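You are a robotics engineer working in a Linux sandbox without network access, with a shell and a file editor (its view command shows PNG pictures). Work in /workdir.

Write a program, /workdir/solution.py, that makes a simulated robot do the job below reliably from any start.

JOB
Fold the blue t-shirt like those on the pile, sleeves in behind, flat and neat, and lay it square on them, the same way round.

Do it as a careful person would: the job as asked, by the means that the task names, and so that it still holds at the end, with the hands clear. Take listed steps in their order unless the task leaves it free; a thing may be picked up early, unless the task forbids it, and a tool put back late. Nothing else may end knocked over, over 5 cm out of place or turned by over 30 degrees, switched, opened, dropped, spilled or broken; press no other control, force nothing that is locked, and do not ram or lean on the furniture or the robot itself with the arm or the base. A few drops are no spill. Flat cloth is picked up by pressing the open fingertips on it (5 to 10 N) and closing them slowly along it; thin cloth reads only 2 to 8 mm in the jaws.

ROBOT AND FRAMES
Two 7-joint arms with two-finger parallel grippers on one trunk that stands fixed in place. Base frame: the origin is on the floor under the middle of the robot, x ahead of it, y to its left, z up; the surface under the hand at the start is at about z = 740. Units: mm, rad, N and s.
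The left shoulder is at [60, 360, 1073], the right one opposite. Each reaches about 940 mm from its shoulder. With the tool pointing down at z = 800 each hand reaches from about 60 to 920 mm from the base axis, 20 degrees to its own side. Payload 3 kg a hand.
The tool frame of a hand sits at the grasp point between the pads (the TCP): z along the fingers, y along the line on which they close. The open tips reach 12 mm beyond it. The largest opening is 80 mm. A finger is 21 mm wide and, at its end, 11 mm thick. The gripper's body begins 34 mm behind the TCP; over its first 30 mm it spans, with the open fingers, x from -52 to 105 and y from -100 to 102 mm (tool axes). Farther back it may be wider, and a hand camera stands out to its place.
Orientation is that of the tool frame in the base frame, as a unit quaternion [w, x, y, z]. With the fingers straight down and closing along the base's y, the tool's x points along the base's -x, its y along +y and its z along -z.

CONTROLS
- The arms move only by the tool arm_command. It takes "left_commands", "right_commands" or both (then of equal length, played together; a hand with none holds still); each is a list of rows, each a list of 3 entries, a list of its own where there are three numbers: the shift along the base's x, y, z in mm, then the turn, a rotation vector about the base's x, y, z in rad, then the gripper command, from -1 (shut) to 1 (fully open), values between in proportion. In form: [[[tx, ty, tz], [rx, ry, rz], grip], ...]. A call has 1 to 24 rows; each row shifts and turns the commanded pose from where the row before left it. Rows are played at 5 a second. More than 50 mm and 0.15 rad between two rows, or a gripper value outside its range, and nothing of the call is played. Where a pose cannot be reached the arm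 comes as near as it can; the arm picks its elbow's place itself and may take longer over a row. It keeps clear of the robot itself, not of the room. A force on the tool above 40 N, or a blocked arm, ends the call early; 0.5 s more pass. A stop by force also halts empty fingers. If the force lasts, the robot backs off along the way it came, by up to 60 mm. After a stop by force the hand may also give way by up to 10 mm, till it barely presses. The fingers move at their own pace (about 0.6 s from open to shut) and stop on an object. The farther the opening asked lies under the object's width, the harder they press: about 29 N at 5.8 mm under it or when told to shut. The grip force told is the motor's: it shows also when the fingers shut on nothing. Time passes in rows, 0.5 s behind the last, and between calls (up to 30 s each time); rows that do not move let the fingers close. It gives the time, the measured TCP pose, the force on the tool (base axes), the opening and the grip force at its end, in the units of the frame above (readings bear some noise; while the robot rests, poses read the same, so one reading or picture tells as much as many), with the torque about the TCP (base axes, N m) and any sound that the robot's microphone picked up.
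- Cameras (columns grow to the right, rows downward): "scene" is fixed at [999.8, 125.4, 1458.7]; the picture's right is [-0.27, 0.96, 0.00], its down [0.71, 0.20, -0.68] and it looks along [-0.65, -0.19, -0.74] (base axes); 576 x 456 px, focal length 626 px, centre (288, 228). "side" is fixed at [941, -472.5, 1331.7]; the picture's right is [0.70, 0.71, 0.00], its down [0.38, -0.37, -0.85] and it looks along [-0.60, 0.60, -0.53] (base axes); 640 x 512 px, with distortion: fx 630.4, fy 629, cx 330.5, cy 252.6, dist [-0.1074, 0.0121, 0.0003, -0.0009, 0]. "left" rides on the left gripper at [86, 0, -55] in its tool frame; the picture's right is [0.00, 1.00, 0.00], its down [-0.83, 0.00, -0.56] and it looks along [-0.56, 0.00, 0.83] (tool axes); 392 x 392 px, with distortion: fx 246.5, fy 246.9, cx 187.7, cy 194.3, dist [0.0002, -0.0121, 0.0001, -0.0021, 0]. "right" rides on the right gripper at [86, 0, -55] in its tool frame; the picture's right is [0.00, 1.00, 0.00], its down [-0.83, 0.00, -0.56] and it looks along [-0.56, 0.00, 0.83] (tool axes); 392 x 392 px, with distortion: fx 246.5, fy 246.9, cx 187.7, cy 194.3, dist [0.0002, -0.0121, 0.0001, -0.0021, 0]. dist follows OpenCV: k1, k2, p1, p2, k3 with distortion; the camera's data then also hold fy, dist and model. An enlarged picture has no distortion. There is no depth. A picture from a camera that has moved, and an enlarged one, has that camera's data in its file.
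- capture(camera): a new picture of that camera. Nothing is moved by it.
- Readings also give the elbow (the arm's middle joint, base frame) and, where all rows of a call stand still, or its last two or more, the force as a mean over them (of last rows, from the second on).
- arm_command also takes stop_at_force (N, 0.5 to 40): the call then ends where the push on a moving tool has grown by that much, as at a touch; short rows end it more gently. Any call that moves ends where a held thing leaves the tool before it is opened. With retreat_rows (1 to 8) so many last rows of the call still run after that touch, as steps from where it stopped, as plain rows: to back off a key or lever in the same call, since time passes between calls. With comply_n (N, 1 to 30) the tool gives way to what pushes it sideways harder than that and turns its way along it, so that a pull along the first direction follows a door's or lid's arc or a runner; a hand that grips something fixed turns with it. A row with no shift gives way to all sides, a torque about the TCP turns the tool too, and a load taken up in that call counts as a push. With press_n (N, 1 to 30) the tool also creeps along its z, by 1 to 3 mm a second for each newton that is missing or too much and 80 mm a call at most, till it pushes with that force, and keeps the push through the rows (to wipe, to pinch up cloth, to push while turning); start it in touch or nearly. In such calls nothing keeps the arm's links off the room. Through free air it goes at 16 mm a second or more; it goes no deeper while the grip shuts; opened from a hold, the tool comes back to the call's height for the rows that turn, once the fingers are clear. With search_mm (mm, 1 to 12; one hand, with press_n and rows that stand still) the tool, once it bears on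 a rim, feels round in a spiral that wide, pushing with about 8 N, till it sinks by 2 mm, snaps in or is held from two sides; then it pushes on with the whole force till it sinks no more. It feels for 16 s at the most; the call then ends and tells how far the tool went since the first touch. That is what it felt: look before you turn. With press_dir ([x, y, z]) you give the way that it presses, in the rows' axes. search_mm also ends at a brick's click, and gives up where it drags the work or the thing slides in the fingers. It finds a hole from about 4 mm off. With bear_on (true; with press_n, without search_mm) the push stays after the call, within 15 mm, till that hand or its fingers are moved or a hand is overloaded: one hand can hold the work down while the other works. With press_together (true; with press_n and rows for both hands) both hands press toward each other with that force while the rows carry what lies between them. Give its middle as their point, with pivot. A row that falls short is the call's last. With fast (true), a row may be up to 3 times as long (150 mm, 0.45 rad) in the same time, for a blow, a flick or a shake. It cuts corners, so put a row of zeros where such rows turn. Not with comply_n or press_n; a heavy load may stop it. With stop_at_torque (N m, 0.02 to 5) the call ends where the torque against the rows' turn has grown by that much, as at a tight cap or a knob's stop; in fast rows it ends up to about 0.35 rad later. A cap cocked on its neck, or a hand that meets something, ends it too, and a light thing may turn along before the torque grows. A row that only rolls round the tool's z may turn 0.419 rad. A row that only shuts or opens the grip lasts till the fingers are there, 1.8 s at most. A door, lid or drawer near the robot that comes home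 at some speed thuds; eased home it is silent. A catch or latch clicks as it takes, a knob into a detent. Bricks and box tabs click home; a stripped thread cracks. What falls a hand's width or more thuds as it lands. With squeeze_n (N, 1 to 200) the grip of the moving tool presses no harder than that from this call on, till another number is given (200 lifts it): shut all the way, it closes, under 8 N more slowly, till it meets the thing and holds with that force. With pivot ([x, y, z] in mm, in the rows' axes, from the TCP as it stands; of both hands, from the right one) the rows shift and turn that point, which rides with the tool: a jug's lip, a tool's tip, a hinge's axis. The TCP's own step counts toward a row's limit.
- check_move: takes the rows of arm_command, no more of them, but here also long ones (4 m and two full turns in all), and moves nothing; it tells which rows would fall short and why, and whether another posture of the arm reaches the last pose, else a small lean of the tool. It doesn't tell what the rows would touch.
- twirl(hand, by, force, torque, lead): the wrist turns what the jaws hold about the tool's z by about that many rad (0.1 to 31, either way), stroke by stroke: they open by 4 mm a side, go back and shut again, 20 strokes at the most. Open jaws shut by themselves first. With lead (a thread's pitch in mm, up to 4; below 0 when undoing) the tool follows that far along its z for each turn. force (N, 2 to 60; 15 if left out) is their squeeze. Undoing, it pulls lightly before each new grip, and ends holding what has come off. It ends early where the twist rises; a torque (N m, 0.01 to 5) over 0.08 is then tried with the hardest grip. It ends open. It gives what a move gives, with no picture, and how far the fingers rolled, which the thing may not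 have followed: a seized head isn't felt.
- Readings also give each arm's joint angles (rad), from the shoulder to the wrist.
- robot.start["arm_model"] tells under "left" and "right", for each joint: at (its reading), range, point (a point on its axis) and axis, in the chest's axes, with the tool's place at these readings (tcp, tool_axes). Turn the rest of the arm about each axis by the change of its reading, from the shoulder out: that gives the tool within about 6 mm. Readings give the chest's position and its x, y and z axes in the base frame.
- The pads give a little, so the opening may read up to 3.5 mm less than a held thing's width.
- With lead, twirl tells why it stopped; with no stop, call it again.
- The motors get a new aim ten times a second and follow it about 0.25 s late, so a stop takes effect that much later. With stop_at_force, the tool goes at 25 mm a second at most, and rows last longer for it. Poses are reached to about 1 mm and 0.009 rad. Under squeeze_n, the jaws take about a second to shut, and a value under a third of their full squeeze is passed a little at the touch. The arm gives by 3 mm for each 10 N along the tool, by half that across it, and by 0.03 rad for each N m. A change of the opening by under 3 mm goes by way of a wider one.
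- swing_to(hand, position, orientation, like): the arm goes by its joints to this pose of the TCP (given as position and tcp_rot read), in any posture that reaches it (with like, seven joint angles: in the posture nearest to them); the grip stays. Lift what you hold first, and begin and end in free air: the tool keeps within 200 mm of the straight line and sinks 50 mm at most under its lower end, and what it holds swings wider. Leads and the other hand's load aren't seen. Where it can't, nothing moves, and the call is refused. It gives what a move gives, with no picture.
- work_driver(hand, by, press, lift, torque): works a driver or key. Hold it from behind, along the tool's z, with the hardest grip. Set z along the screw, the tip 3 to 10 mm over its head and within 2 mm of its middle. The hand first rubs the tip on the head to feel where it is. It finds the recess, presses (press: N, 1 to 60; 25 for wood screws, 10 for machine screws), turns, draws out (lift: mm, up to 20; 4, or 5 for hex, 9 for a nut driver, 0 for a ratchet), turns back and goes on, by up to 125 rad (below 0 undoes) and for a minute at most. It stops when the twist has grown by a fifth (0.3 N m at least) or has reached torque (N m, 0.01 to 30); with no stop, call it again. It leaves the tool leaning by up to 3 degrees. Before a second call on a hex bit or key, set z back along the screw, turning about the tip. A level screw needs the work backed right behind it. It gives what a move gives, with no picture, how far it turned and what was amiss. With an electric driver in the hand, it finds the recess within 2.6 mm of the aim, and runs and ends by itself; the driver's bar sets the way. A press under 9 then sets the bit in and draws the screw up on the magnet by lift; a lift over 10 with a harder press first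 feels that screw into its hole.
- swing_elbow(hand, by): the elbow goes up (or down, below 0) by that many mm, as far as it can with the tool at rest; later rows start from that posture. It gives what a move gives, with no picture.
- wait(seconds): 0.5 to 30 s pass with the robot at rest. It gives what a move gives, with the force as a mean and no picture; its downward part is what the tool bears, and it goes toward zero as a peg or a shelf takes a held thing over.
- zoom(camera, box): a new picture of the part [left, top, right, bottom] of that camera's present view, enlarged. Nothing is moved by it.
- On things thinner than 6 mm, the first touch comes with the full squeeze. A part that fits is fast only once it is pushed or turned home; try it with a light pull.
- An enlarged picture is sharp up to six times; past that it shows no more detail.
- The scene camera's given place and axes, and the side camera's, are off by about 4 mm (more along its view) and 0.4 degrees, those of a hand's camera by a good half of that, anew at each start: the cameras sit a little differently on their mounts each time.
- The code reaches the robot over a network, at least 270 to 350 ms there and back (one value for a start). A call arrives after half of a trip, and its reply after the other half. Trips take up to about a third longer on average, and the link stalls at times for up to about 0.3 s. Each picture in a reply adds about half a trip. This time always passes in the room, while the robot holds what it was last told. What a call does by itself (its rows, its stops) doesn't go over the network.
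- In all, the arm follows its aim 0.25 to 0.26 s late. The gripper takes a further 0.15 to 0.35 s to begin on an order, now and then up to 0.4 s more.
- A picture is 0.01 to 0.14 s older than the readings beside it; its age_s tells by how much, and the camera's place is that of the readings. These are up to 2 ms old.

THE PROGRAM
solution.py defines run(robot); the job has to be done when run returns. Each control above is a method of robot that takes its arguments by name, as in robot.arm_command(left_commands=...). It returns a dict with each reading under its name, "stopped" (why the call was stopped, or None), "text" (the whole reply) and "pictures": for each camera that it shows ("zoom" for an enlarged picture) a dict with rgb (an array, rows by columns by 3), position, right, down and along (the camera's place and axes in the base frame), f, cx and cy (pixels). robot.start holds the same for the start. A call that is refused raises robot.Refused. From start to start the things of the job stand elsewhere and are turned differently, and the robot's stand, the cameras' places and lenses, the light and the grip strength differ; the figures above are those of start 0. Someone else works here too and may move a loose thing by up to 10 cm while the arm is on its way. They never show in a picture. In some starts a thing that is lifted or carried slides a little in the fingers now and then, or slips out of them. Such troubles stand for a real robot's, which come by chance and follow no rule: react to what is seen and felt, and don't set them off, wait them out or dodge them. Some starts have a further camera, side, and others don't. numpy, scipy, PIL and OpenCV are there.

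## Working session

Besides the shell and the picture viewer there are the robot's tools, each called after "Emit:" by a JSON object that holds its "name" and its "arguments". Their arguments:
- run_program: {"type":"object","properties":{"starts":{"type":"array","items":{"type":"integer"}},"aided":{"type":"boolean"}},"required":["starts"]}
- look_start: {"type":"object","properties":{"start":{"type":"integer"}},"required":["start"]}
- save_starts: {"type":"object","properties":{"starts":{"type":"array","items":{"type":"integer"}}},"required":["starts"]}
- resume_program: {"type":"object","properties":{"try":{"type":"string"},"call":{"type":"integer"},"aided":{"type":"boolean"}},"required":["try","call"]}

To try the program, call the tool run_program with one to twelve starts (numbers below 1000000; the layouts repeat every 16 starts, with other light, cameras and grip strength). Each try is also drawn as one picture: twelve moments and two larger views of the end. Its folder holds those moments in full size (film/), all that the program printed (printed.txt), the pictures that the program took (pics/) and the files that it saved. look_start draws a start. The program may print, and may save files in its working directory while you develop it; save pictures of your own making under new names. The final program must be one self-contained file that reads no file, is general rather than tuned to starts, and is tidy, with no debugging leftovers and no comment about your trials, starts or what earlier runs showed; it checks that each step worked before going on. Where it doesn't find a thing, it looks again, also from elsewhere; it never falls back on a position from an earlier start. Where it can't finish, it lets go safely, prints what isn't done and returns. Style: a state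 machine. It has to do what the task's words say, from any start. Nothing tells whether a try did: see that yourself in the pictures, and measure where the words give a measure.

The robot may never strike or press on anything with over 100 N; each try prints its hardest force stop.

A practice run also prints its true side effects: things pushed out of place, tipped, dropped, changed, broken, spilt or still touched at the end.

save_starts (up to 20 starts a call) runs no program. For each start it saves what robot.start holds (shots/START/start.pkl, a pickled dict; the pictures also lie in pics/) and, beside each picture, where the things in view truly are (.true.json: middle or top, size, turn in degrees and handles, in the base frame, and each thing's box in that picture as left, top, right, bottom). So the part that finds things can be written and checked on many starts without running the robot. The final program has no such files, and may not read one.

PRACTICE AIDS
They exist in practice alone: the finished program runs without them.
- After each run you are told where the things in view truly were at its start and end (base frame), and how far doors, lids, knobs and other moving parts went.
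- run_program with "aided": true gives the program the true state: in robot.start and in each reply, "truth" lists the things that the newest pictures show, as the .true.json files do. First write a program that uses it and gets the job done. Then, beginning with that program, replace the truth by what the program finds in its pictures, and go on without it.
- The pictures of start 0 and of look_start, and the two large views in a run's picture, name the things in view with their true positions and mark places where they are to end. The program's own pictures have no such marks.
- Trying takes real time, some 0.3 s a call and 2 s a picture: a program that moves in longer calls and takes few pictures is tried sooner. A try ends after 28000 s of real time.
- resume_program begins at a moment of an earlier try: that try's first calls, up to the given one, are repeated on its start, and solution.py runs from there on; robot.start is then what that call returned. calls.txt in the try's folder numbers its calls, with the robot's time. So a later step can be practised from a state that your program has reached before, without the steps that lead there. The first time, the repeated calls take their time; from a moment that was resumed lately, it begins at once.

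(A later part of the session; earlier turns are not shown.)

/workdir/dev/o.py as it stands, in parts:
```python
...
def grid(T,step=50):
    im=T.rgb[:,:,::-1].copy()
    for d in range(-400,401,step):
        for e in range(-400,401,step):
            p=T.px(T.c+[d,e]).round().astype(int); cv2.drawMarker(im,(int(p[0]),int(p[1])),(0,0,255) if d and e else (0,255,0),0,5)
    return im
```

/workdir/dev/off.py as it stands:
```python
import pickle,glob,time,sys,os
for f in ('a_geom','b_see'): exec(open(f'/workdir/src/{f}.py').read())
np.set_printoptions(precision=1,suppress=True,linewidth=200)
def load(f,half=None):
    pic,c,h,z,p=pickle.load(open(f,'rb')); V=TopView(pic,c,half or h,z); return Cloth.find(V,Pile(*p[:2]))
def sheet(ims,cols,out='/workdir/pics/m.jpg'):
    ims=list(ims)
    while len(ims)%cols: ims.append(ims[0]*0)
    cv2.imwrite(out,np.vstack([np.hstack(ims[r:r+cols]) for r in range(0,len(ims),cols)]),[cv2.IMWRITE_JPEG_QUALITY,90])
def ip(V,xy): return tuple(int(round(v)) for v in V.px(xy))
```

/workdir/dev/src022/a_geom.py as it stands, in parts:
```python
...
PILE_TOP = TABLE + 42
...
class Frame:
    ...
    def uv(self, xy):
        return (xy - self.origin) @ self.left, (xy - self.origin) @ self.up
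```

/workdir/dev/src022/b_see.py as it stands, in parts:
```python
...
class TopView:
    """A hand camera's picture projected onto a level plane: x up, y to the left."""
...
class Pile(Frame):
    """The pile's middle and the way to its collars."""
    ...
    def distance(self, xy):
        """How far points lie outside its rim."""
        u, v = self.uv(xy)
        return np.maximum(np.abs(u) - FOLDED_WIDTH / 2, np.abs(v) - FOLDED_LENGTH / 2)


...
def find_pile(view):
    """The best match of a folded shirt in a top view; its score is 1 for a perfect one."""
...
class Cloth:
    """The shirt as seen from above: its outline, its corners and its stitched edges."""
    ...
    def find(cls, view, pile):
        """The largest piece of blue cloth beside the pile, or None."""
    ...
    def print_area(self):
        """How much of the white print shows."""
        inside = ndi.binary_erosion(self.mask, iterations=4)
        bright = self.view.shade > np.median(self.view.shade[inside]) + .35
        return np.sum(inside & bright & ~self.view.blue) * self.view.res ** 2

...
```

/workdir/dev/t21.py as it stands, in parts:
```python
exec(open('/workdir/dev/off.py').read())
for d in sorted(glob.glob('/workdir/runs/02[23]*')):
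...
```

View /workdir/pics/m.jpg

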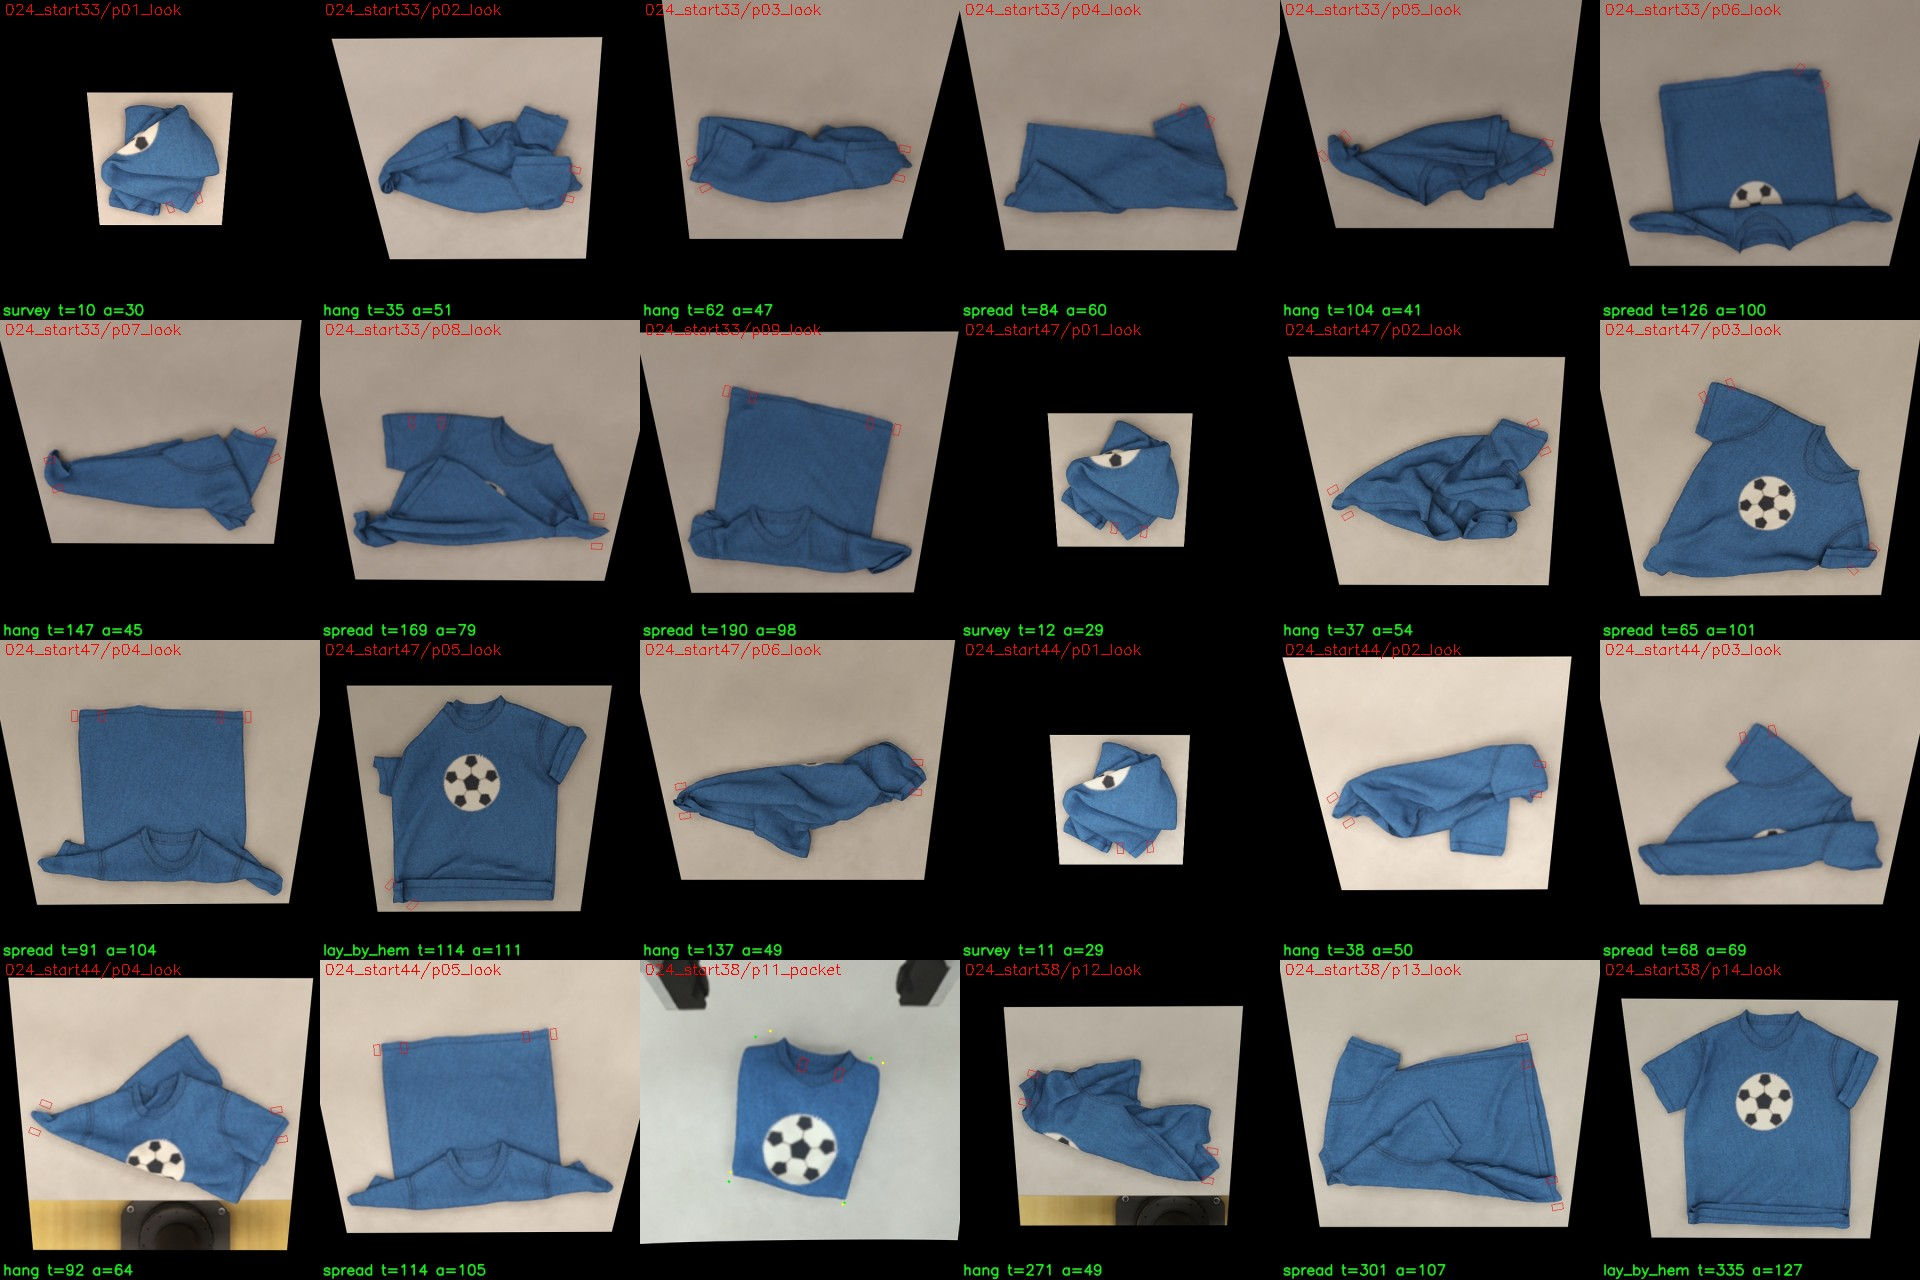

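```bash
cd /workdir; cat > dev/t22.py <<'E'
exec(open('/workdir/dev/off.py').read())
for f in sorted(glob.glob('/workdir/runs/02[234]*/p*_packet.pkl')):
    pic,o,up=pickle.load(open(f,'rb')); V=TopView(pic,o,240,PILE_TOP+12); P=find_pile(V)
    d=P.distance(V.grid); a=V.blue&(d>22); C=Cloth.find(V,Pile([-999,0],[1,0]))
    dd=P.distance(C.points)
    print(f[14:-11],a.sum(),np.array(P.uv(V.grid[a].mean(0))) if a.any() else '', 'piece: >22',(dd>22).sum(),'>16',(dd>16).sum(),'max',dd.max().round(), 'area',C.area,'print',C.print_area())
E
python3 dev/t22.py
```

```text
022_start0/p10 0  piece: >22 0 >16 0 max 14.0 area 28007.0 print 0.0
022_start0/p11 0  piece: >22 0 >16 143 max 20.0 area 28313.0 print 0.0
022_start0/p12 0  piece: >22 0 >16 0 max 15.0 area 27931.0 print 0.0
022_start12/p16 0  piece: >22 0 >16 0 max 5.0 area 36947.0 print 5940.0
022_start12/p17 0  piece: >22 0 >16 0 max 4.0 area 36924.0 print 6053.0
022_start15/p12 154 [-112.   66.] piece: >22 154 >16 570 max 27.0 area 39692.0 print 6585.0
022_start2/p10 367 [-113.1   45.1] piece: >22 367 >16 844 max 30.0 area 39262.0 print 5605.0
022_start2/p11 355 [-113.1   44.3] piece: >22 355 >16 826 max 30.0 area 39556.0 print 5502.0
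023_start21/p15 171 [-113.9   51.6] piece: >22 170 >16 441 max 32.0 area 26839.0 print 0.0
023_start22/p10 0  piece: >22 0 >16 39 max 18.0 area 38448.0 print 5591.0
023_start24/p09 0  piece: >22 0 >16 0 max 12.0 area 26753.0 print 0.0
023_start24/p22 0  piece: >22 0 >16 0 max 9.0 area 37327.0 print 6077.0
023_start24/p23 0  piece: >22 0 >16 0 max 8.0 area 37532.0 print 6092.0
023_start25/p09 0  piece: >22 0 >16 0 max 5.0 area 37356.0 print 5928.0
023_start25/p10 0  piece: >22 0 >16 0 max 5.0 area 37312.0 print 5878.0
023_start26/p09 0  piece: >22 0 >16 0 max 10.0 area 37293.0 print 5626.0
023_start26/p10 0  piece: >22 0 >16 0 max 9.0 area 37436.0 print 5689.0
023_start27/p12 0  piece: >22 0 >16 0 max 11.0 area 36372.0 print 5503.0
023_start29/p10 0  piece: >22 0 >16 0 max 13.0 area 39945.0 print 5955.0
023_start29/p11 0  piece: >22 0 >16 0 max 12.0 area 39319.0 print 5761.0
023_start30/p10 0  piece: >22 0 >16 0 max 13.0 area 35970.0 print 5383.0
023_start30/p11 0  piece: >22 0 >16 0 max 12.0 area 36088.0 print 5452.0
024_start33/p14 0  piece: >22 0 >16 0 max 11.0 area 38186.0 print 5838.0
024_start33/p15 0  piece: >22 0 >16 0 max 9.0 area 37869.0 print 5768.0
024_start33/p16 0  piece: >22 0 >16 0 max 9.0 area 37979.0 print 5727.0
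024_start36/p09 0  piece: >22 0 >16 0 max 7.0 area 36356.0 print 5676.0
024_start36/p10 0  piece: >22 0 >16 0 max 6.0 area 36003.0 print 5768.0
024_start37/p10 0  piece: >22 0 >16 0 max 11.0 area 36852.0 print 5727.0
024_start38/p11 378 [113.1  49.3] piece: >22 378 >16 890 max 30.0 area 40363.0 print 5775.0
024_start38/p18 0  piece: >22 0 >16 0 max 16.0 area 39315.0 print 5576.0
024_start39/p09 0  piece: >22 0 >16 0 max 8.0 area 35866.0 print 6053.0
024_start39/p10 0  piece: >22 0 >16 0 max 7.0 area 35933.0 print 6063.0
024_start44/p10 21 [110.4  55.7] piece: >22 21 >16 384 max 23.0 area 40043.0 print 5746.0
024_start44/p11 0  piece: >22 0 >16 0 max 13.0 area 38449.0 print 5430.0
024_start44/p12 0  piece: >22 0 >16 0 max 13.0 area 38286.0 print 5416.0
024_start47/p13 0  piece: >22 0 >16 95 max 20.0 area 37625.0 print 5569.0
```

```bash
cd /workdir; wc -l src/*.py; cat src/a_geom.py src/b_see.py
```

```text
  120 src/a_geom.py
  261 src/b_see.py
  183 src/c_arms.py
  520 src/d_job.py
 1084 total
"""Fold the loose t-shirt like those on the pile and lay it square on them.

Lengths are in mm and angles in degrees, in the robot's base frame. Cloth is
measured in top views: a camera picture projected onto a level plane.
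"""
from contextlib import suppress

import cv2
import numpy as np
from scipy import ndimage as ndi
from scipy.optimize import minimize
from scipy.spatial.transform import Rotation

HANDS = ('left', 'right')
SIDE = {'left': 1, 'right': -1}
SHOULDER = {'left': np.array([60., 360., 1073.]), 'right': np.array([60., -360., 1073.])}
CAMERA_IN_TOOL = np.array([86., 0., -55.])
STRETCH = 698.             # the farthest that a wrist goes from its shoulder
TIP = 12.                  # fingertips beyond the TCP
FINGER = 13.               # from the TCP to the side of a leaning fingertip
TABLE = 740.
FLOOR = TABLE + TIP        # TCP height with the fingertips on the table

SHIRT_LENGTH = 425.
SHIRT_WIDTH = 310.
PRINT_RADIUS = 54.
HEM, CREASE, COLLAR = -269., -62., 154.    # along the shirt, from the middle of its print
PRINT_TO_MIDDLE = 58.      # on a folded shirt
FOLDED_WIDTH = 176.
FOLDED_LENGTH = 219.
PILE_WIDTH = 186.          # with the lower shirt's rim
PILE_LENGTH = 226.
PILE_TOP = TABLE + 42


# ---------------------------------------------------------------- geometry

def norm(v):
    return np.linalg.norm(v, axis=-1)


def unit(v):
    return np.asarray(v, float) / (np.linalg.norm(v) + 1e-9)


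def left_of(v):
    return np.array([-v[1], v[0]])


def heading(v):
    return np.degrees(np.arctan2(v[1], v[0]))


def direction(angle):
    return np.array([np.cos(np.radians(angle)), np.sin(np.radians(angle))])


def wrap(angle, period=360.):
    return (angle + period / 2) % period - period / 2


def at(xy, z):
    return np.array([xy[0], xy[1], z], float)


def tool(yaw=0., pitch=0.):
    """Fingers down. At yaw 0 they close along y, with the camera on the robot's side."""
    return Rotation.from_euler('ZY', [yaw, pitch + 180], degrees=True)


def lean(rot, toward, angle):
    """Tilt the tool so that the fingertips point toward a level direction."""
    d = unit(toward[:2])
    return Rotation.from_rotvec(np.radians(angle) * np.array([d[1], -d[0], 0.])) * rot


def stretch_of(hand, pos, rot):
    """Distance from the shoulder to the wrist for a pose of the TCP."""
    fingers = rot.apply([0, 0, 1])
    d = pos - 207 * fingers - SHOULDER[hand]
    along = d @ fingers
    return np.hypot(along, norm(d - along * fingers) - 88)


def reaching(hand, pos, rot, most=65):
    """The pose, leaned away from the shoulder as far as the arm's length demands."""
    pos = np.asarray(pos, float)
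    for angle in range(0, most + 1):
        leaned = lean(rot, pos - SHOULDER[hand], angle)
        if stretch_of(hand, pos, leaned) < STRETCH:
            break
    return pos, leaned


def easy_yaw(hand, xy, yaw):
    """Of the two yaws with the same closing line, the one that suits the wrist."""
    home = heading(xy - SHOULDER[hand][:2]) / 2 - 25 * SIDE[hand]
    return home + wrap(yaw - home, 180)


def camera_pose(pos, pitch, yaw=0.):
    rot = tool(yaw, pitch)
    return np.asarray(pos, float) - rot.apply(CAMERA_IN_TOOL), rot


class Frame:
    """Level coordinates: u to the left of an axis, v along it."""

    def __init__(self, origin, up):
        self.origin, self.up = np.asarray(origin, float), unit(up)
        self.left = left_of(self.up)
        self.yaw = heading(self.up)

    def xy(self, u, v):
        return self.origin + np.multiply.outer(u, self.left) + np.multiply.outer(v, self.up)

    def uv(self, xy):
        return (xy - self.origin) @ self.left, (xy - self.origin) @ self.up


# -------------------------------------------------------------- perception

def project(pic, points):
    """Pixel coordinates of points in a picture; negative where they are out of view."""
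    d = points - pic['position']
    z = d @ pic['along']
    x, y = d @ pic['right'] / z, d @ pic['down'] / z
    r2 = x * x + y * y
    if 'dist' in pic:
        k1, k2, p1, p2, k3 = pic['dist']
        gain = 1 + r2 * (k1 + r2 * (k2 + r2 * k3))
        x, y = (x * gain + 2 * p1 * x * y + p2 * (r2 + 2 * x * x),
                y * gain + 2 * p2 * x * y + p1 * (r2 + 2 * y * y))
    ahead = (z > 0) & (r2 < 1.6)
    return (np.where(ahead, pic['cx'] + pic['f'] * x, -9),
            np.where(ahead, pic['cy'] + pic.get('fy', pic['f']) * y, -9))


def clear_of_fingers(pic, points):
    """Which points a hand camera sees past its own open fingers."""
    d = points - pic['position']
    z = d @ pic['along']
    return (d @ pic['down'] < .26 * z) | ((np.abs(d @ pic['right']) < .28 * z) & (d @ pic['down'] < .74 * z))


class TopView:
    """A hand camera's picture projected onto a level plane: x up, y to the left."""

    def __init__(self, pic, centre, half, z=TABLE + 6, res=1.):
        self.pic, self.centre, self.z, self.res = pic, np.array(centre[:2], float), z, res
        self.size = int(2 * half / res)
        self.grid = self.xy(np.dstack(np.meshgrid(np.arange(self.size), np.arange(self.size))))
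        points = np.dstack([self.grid, np.full(self.grid.shape[:2], z)])
        col, row = project(pic, points)
        rows, cols = pic['rgb'].shape[:2]
        self.seen = (col > 1) & (col < cols - 2) & (row > 1) & (row < rows - 2) & clear_of_fingers(pic, points)
        self.rgb = cv2.remap(np.ascontiguousarray(pic['rgb']), col.astype('f'), row.astype('f'), cv2.INTER_CUBIC)
        smooth = cv2.GaussianBlur(self.rgb.astype('f'), (0, 0), .8) + 4
        self.blueness = np.log(smooth[..., 2] / smooth[..., 0])
        self.shade = np.log(self.rgb[..., 1:].astype('f').sum(-1) + 8)
        self.blue = (self.blueness > .42) & self.seen

    def xy(self, px):
        return self.centre - (np.asarray(px, float)[..., ::-1] - self.size / 2) * self.res

    def px(self, xy):
        return ((self.centre - np.asarray(xy, float)) / self.res + self.size / 2)[..., ::-1]

    def sample(self, image, xy):
        px = self.px(xy)
        return ndi.map_coordinates(np.asarray(image, 'f'), [px[..., 1], px[..., 0]], order=1)

    def silhouette(self, corners):
        """The region that a convex body with these corners covers in this view."""
        eye = self.pic['position']
        cast = eye[:2] + (corners[:, :2] - eye[:2]) * ((self.z - eye[2]) / (corners[:, 2:] - eye[2]))
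        region = np.zeros(self.blue.shape, 'u1')
        cv2.fillConvexPoly(region, cv2.convexHull(self.px(cast).round().astype('i4')), 1)
        return region > 0


class Pile(Frame):
    """The pile's middle and the way to its collars."""

    def __init__(self, origin, up, score=1.):
        super().__init__(origin, up)
        self.score = score

    def corners(self, margin):
        u, v = FOLDED_WIDTH / 2 + margin, FOLDED_LENGTH / 2 + margin
        return np.array([at(self.xy(a * u, b * v), z) for a in (1, -1) for b in (1, -1) for z in (TABLE, PILE_TOP)])

    def distance(self, xy):
        """How far points lie outside its rim."""
        u, v = self.uv(xy)
        return np.maximum(np.abs(u) - FOLDED_WIDTH / 2, np.abs(v) - FOLDED_LENGTH / 2)


def folded_pattern(u, v):
    """How blue a folded shirt is about its middle: 1 on the cloth, -1 on its print and around it."""
    outside = np.maximum(np.abs(u) - FOLDED_WIDTH / 2, np.abs(v) - FOLDED_LENGTH / 2)
    on_print = np.hypot(u, v + PRINT_TO_MIDDLE) < PRINT_RADIUS
    return np.where(outside > 22, 0., np.where((outside > 0) | on_print, -1., 1.))


def find_pile(view):
    """The best match of a folded shirt in a top view; its score is 1 for a perfect one."""
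    signs = np.where(view.blue, 1., -1.).astype('f') * view.seen
    step = max(1, round(4 / view.res))
    coarse = np.ascontiguousarray(signs[::step, ::step])
    offsets = -np.dstack(np.mgrid[-44:45, -44:45]) * step * view.res
    best = (-1., None)
    for yaw in range(0, 360, 6):
        pattern = folded_pattern(*Frame([0, 0], direction(yaw)).uv(offsets)).astype('f')
        match = cv2.filter2D(coarse, -1, pattern, borderType=cv2.BORDER_CONSTANT) / np.abs(pattern).sum()
        _, score, _, px = cv2.minMaxLoc(match)
        if score > best[0]:
            best = score, np.r_[view.xy(np.array(px) * step), yaw]
    u, v = (a.ravel() for a in np.mgrid[-120:121:3., -135:136:3.])
    pattern = folded_pattern(u, v)
    soft = cv2.GaussianBlur(signs, (0, 0), 3 / view.res)

    def mismatch(p):
        return -view.sample(soft, Frame(p[:2], direction(p[2])).xy(u, v)) @ pattern / np.abs(pattern).sum()

    fit = minimize(mismatch, best[1], method='Nelder-Mead',
                   options={'initial_simplex': best[1] + np.r_[np.zeros((1, 3)), 4 * np.eye(3)], 'xatol': .2})
    return Pile(fit.x[:2], direction(fit.x[2]), -fit.fun)


def find_print(view, guess, within):
    """The whole ball print near a guess: a frame at its middle that points to the collar, or None."""
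    half = int((PRINT_RADIUS + 16) / view.res)
    r = np.hypot(*np.mgrid[-half:half + 1, -half:half + 1]) * view.res
    disc, ring = r < PRINT_RADIUS - 4, np.abs(r - PRINT_RADIUS - 9) < 6
    pattern = (.5 * ring / ring.sum() - .5 * disc / disc.sum()).astype('f')
    match = cv2.filter2D(np.where(view.blue, 1., -1.).astype('f'), -1, pattern)
    _, score, _, px = cv2.minMaxLoc(np.where(norm(view.grid - guess.origin) < within, match, -1))
    if score < .6:
        return None
    middle = view.xy(px)
    white = np.percentile(view.shade[norm(view.grid - middle) < PRINT_RADIUS - 4], 80)
    dark = np.clip(white - view.shade - .5, 0, .6) * ~view.blue + 1e-6
    for _ in range(2):
        patch = norm(view.grid - middle) < 23
        middle = np.average(view.grid[patch], 0, dark[patch])
    patches = np.abs(norm(view.grid - middle) - 39) < 11
    angles = np.radians(heading((view.grid[patches] - middle).T))
    yaw = np.degrees(np.angle(dark[patches] @ np.exp(5j * angles))) / 5
    return Frame(middle, direction(guess.yaw + wrap(yaw - guess.yaw, 72)))


def free_run(view, start, way, across, cloth):
    """How far the bare table runs from a row of points, for each of them."""
    steps = np.arange(0, 800, view.res)
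    xy = start + across[:, None, None] * left_of(way) + steps[None, :, None] * way
    known = (view.sample(view.seen, xy) > .99) & (view.sample(cloth, xy) < .01)
    change = np.zeros(known.shape)
    for image, weight in ((view.shade, 1.), (view.blueness, 1.)):
        line = ndi.gaussian_filter(view.sample(image, xy), 1)
        change += weight * np.abs(np.roll(line, -2, 1) - np.roll(line, 2, 1))
    edges = ndi.binary_erosion(known, np.ones((3, 7)), border_value=0) & (change > .16)
    return np.where(edges.any(1), steps[edges.argmax(1)], np.nan)


class Cloth:
    """The shirt as seen from above: its outline, its corners and its stitched edges."""

    def __init__(self, view, mask):
        self.view, self.mask = view, mask
        self.points = view.grid[mask]
        self.middle = self.points.mean(0)
        self.area = len(self.points) * view.res ** 2
        self.outline = self._trace()
        self.stitched = self._stitching() > .045
        before = self.outline - np.roll(self.outline, 12, 0)
        after = np.roll(self.outline, -12, 0) - self.outline
        self.turn = wrap(heading(after.T) - heading(before.T))
        self.corners = np.flatnonzero((self.turn > 35) & (self.turn == ndi.maximum_filter1d(self.turn, 17, mode='wrap')))

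    @classmethod
    def find(cls, view, pile):
        """The largest piece of blue cloth beside the pile, or None."""
        blue = ndi.binary_opening(view.blue & ~view.silhouette(pile.corners(14)), iterations=2)
        labels, count = ndi.label(blue)
        sizes = ndi.sum(blue, labels, range(1, count + 1)) * view.res ** 2
        if count == 0 or sizes.max() < 2500:
            return None
        return cls(view, ndi.binary_fill_holes(labels == 1 + sizes.argmax()))

    def _trace(self):
        """The outline, counter-clockwise, with a point every 2 mm."""
        contours = cv2.findContours(self.mask.astype('u1'), cv2.RETR_EXTERNAL, cv2.CHAIN_APPROX_NONE)[0]
        loop = self.view.xy(max(contours, key=len)[:, 0])
        loop = np.r_[loop, loop[:1]]
        run = np.r_[0, np.cumsum(norm(np.diff(loop, axis=0)))]
        line = np.stack([np.interp(np.arange(0, run[-1], 2.), run, loop[:, k]) for k in (0, 1)], 1)
        line = ndi.gaussian_filter1d(line, 1, axis=0, mode='wrap')
        following = np.roll(line, -1, 0)
        return line if np.sum(line[:, 0] * following[:, 1] - line[:, 1] * following[:, 0]) > 0 else line[::-1]

    def _stitching(self):
        """For each outline point, the depth of a dark line that runs just inside it."""
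        tangent = np.roll(self.outline, -6, 0) - np.roll(self.outline, 6, 0)
        inward = left_of(tangent.T).T / (norm(tangent)[:, None] + 1e-9)
        shade = self.view.sample(self.view.shade, self.outline[:, None] + np.arange(7, 27.)[:, None] * inward[:, None])
        shade = ndi.gaussian_filter1d(shade, 5, axis=0, mode='wrap')
        return (np.minimum(shade[:, :-8], shade[:, 8:]) - shade[:, 4:-4]).max(1)

    def whole(self):
        """Whether all of it is in the picture."""
        return bool(self.view.sample(ndi.binary_erosion(self.view.seen, iterations=3), self.outline).min() > .5)

    def extreme(self, way):
        return self.outline[np.argmax(self.outline @ way)]

    def farthest_from(self, xy):
        return self.outline[np.argmax(norm(self.outline - xy))]

    def grip_at(self, tip, inset=16):
        """A point just inside a tip of the outline, and the way from the tip to it."""
        way = unit(self.points[norm(self.points - tip) < 45].mean(0) - tip)
        return tip + inset * way, way

    def sewn_edges(self, shortest, longest):
        """The straight stitched edges of such a length, the best first, as indices of their two corners."""
        found, count = [], len(self.outline)
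        for i in self.corners:
            for j in self.corners:
                arc = np.arange(i, i + (j - i) % count + 1) % count
                chord = self.outline[j] - self.outline[i]
                length = norm(chord)
                if not shortest < length < longest or 2 * len(arc) > 1.15 * length:
                    continue
                bow = np.abs((self.outline[arc] - self.outline[i]) @ left_of(unit(chord))).max()
                sewn = self.stitched[arc].mean()
                if sewn > .55 and bow < 30:
                    found.append((sewn - bow / 100 + length / 200, i, j))
        return [edge[1:] for edge in sorted(found, reverse=True)]

    def sewn_corners(self):
        """The corners: those of the hem first, then those of the cuffs."""
        sewn = ndi.uniform_filter1d(self.stitched.astype(float), 41, mode='wrap')
        rank = sewn + np.minimum(self.turn, 90) / 150
        rank[[corner for cuff in self.sewn_edges(60, 110) for corner in cuff]] -= .4
        return self.outline[self.corners[np.argsort(-rank[self.corners])]]

    def hem(self):
        """The two corners of the hem, counter-clockwise, if it lies free and straight."""
        edges = self.sewn_edges(.76 * SHIRT_WIDTH, 1.11 * SHIRT_WIDTH)
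        return self.outline[list(edges[0])] if edges else None

    def print_area(self):
        """How much of the white print shows."""
        inside = ndi.binary_erosion(self.mask, iterations=4)
        bright = self.view.shade > np.median(self.view.shade[inside]) + .35
        return np.sum(inside & bright & ~self.view.blue) * self.view.res ** 2

    def axis(self, frame, along, edges, slack=30):
        """The frame moved so that the long edges come to lie at the given values of u, or None."""
        for _ in range(2):
            u, v = frame.uv(self.outline)
            lines = []
            for edge in edges:
                near = (v > along[0]) & (v < along[1]) & (np.abs(u - edge) < slack)
                if near.sum() < (along[1] - along[0]) / 4:
                    return None
                lines.append(np.polyfit(v[near], u[near] - edge, 1))
            slope, offset = np.mean(lines, 0)
            frame = Frame(frame.xy(offset, 0), frame.up + slope * frame.left)
        return frame

    def extent(self, frame, along=(-np.inf, np.inf), across=(-np.inf, np.inf)):
        """Least and greatest u, then least and greatest v, of the cloth within a window."""
        u, v = frame.uv(self.points)
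        inside = (v > along[0]) & (v < along[1]) & (u > across[0]) & (u < across[1])
        if inside.sum() < 20:
            return np.zeros(4)
        return np.r_[np.percentile(u[inside], [.2, 99.8]), np.percentile(v[inside], [.2, 99.8])]
```

```bash
cd /workdir; cat src/c_arms.py
```

```text
# ------------------------------------------------------------------ motion

class Trouble(Exception):
    """A step did not go as planned."""


def hands_apart(a, b):
    """Whether the bodies of two grippers at these poses keep clear of each other."""
    low, high = np.array([-52., -100., -115.]), np.array([105., 102., -34.])
    shell = np.array(np.meshgrid(*np.linspace(low, high, 5).T)).reshape(3, -1).T
    for (p, r), (q, s) in ((a, b), (b, a)):
        points = s.inv().apply(p + r.apply(shell) - q)
        if np.any(np.all((points > low - 8) & (points < high + 8), axis=1)):
            return False
    return True


def route_through(stations):
    """The route through a list of stations, each with a pose for every hand."""
    return {hand: [station[hand] for station in stations] for hand in stations[0]}


class Arms:
    """Both arms. A route maps each hand that moves to its list of poses (position, rotation)."""

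    def __init__(self, robot):
        self.robot, self.reading = robot, robot.start
        self.pose, self.grip = {}, {hand: 1. for hand in HANDS}
        for hand in HANDS:
            self.sync(hand)

    def sync(self, hand):
        w, x, y, z = self.reading[hand + '_tcp_rot']
        self.pose[hand] = np.array(self.reading[hand + '_position'], float), Rotation.from_quat([x, y, z, w])

    def holds(self, hand):
        return self.grip[hand] == -1 and self.reading[hand + '_gripper_width'] > .8

    def push(self, hand):
        return self.reading[hand + '_ft_force'][2]

    def picture(self, hand, box=None):
        if box is None:
            return self.robot.capture(camera=hand)['pictures'][hand]
        return self.robot.zoom(camera=hand, box=[int(b) for b in box])['pictures']['zoom']

    def rows(self, route, step, turn):
        rows, now = {hand: [] for hand in route}, dict(self.pose)
        for poses in zip(*route.values()):
            legs = {hand: (pos - now[hand][0], (rot * now[hand][1].inv()).as_rotvec())
                    for hand, (pos, rot) in zip(route, poses)}
            count = max(int(np.ceil(max(norm(s) / step, norm(t) / turn, 1))) for s, t in legs.values())
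            for hand, (shift, twist) in legs.items():
                rows[hand] += [[(shift / count).tolist(), (twist / count).tolist(), self.grip[hand]]] * count
            now.update(zip(route, poses))
        return rows

    def can(self, route):
        """Whether the arms reach every pose of a route without meeting each other."""
        if len(route) == 2 and not all(hands_apart(*poses) for poses in zip(*route.values())):
            return False
        rows = self.rows(route, 2000., 3.)
        try:
            reply = self.robot.check_move(**{hand + '_commands': r for hand, r in rows.items()})
        except self.robot.Refused:
            return False
        return 'fall short' not in reply['text']

    def play(self, rows, **options):
        """Play up to 24 rows. An early end is a Trouble, unless it is the touch asked for."""
        self.reading = self.robot.arm_command(**{hand + '_commands': r for hand, r in rows.items()}, **options)
        stopped = self.reading['stopped']
        short = any('out of reach' in key for key in self.reading)
        for hand in rows:
            pos, rot = self.pose[hand]
            for shift, twist, _ in rows[hand]:
                pos, rot = pos + shift, Rotation.from_rotvec(twist) * rot
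            self.pose[hand] = pos, rot
            if stopped or short or norm(pos - self.reading[hand + '_position']) > 25:
                self.sync(hand)
        if short:
            raise Trouble('a pose was out of reach')
        if stopped and not ('stop_at_force' in options and 'as much as was asked' in stopped):
            raise Trouble(stopped)

    def move(self, route, step=45.):
        """Follow a route, at most `step` mm a row."""
        fast = step > 48
        rows = self.rows(route, step, .3 if fast else .14)
        for first in range(0, len(next(iter(rows.values()))), 24):
            self.play({hand: r[first:first + 24] for hand, r in rows.items()}, **({'fast': True} if fast else {}))

    def raised(self, hand, z):
        pos, rot = self.pose[hand]
        return reaching(hand, at(pos, max(pos[2], z)), rot)

    def travel(self, goals):
        """Take empty hands to new poses through the free air over the table."""
        for hand in goals:
            self.grip[hand] = 1.
        route = {hand: [self.raised(hand, TABLE + 120), goal] for hand, goal in goals.items()}
        try:
            self.move(route, 100)
            astray = [hand for hand in goals if abs(self.reading[hand + '_joint angles'][2]) > 1.]
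        except Trouble:
            astray = goals
        for hand in astray:
            self.swing(hand, *goals[hand])

    def swing(self, hand, pos, rot):
        """Go to a pose by the joints, into the posture with the elbow up."""
        x, y, z, w = rot.as_quat()
        bearing, yaw = heading(pos - SHOULDER[hand]), heading(rot.apply([0, 1, 0])) - 90
        roll = wrap(SIDE[hand] * (yaw - bearing) + 45) - 45
        like = [-SIDE[hand] * np.radians(bearing) - .2, .2, .2, 2., 0., 1.1, np.radians(roll)]
        try:
            self.reading = self.robot.swing_to(hand=hand, position=pos.tolist(), orientation=[w, x, y, z], like=like)
        except self.robot.Refused as refusal:
            raise Trouble(str(refusal)) from None
        self.sync(hand)

    def approach(self, grips):
        """The route from here to just above the poses of a pinch."""
        return {hand: [reaching(hand, at(pos, np.clip(self.pose[hand][0][2], pos[2] + 110, 950)), rot),
                       (pos + [0, 0, 47], rot)] for hand, (pos, rot) in grips.items()}

    def can_carry(self, grips, carry):
        """Whether the arms can pinch at these poses and then follow a route."""
        return self.can({hand: route + [grips[hand]] + carry[hand] for hand, route in self.approach(grips).items()})

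    def hover(self, poses, opening):
        for hand in poses:
            self.grip[hand] = opening / 40 - 1
        self.move(self.approach(poses), 100)

    def pinch(self, grips, opening):
        """Press the open fingertips on cloth that lies on the table, and close them along it."""
        self.hover(grips, opening)
        self.move({hand: [(pos + [0, 0, dz], rot) for dz in (19, 7, 2, 0)] for hand, (pos, rot) in grips.items()})
        for _ in range(3):
            gaps = {hand: self.reading[hand + '_position'][2] - pos[2] for hand, (pos, _) in grips.items()}
            rows = {hand: [[[0, 0, -min(gap - .5, 7.)], [0, 0, 0], self.grip[hand]]]
                    for hand, gap in gaps.items() if gap > 2.2 and self.push(hand) < 2}
            if not rows:
                break
            self.play(rows)
        self.shut(grips)

    def pinch_by_touch(self, hand, pose, opening):
        """A pinch at a height that is found by touch, from a pose above it."""
        self.hover({hand: pose}, opening)
        self.play({hand: [[[0, 0, -20], [0, 0, 0], self.grip[hand]]] * 6}, stop_at_force=4)
        self.play({hand: [[[0, 0, 0], [0, 0, 0], self.grip[hand]]] * 6}, press_n=8)
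        self.sync(hand)
        self.shut([hand])

    def shut(self, hands):
        rows = {}
        for hand in hands:
            self.grip[hand] = -1.
            ease = max(0., self.push(hand) - 7) * .3
            rows[hand] = [[[0, 0, dz], [0, 0, 0], -1.] for dz in (ease, 0, 8)]
        self.play(rows)
        self.check_hold(hands)

    def check_hold(self, hands):
        if not all(self.holds(hand) for hand in hands):
            raise Trouble('no cloth in the fingers')

    def pull_taut(self, most):
        """Move the hands apart along y until the cloth between them is straight."""
        self.play({hand: [[[0, 5 * SIDE[hand], 0], [0, 0, 0], -1.]] * max(1, int(most / 10)) for hand in HANDS},
                  stop_at_force=2.5)
        self.check_hold(HANDS)
        return self.pose['left'][0][1] - self.pose['right'][0][1] - 6

    def release(self, hands, opening=36):
        grip = opening / 40 - 1
        for hand in hands:
            self.grip[hand] = grip
        self.play({hand: [[[0, 0, dz], [0, 0, 0], grip] for dz in (0, 15, 30)] for hand in hands})
```

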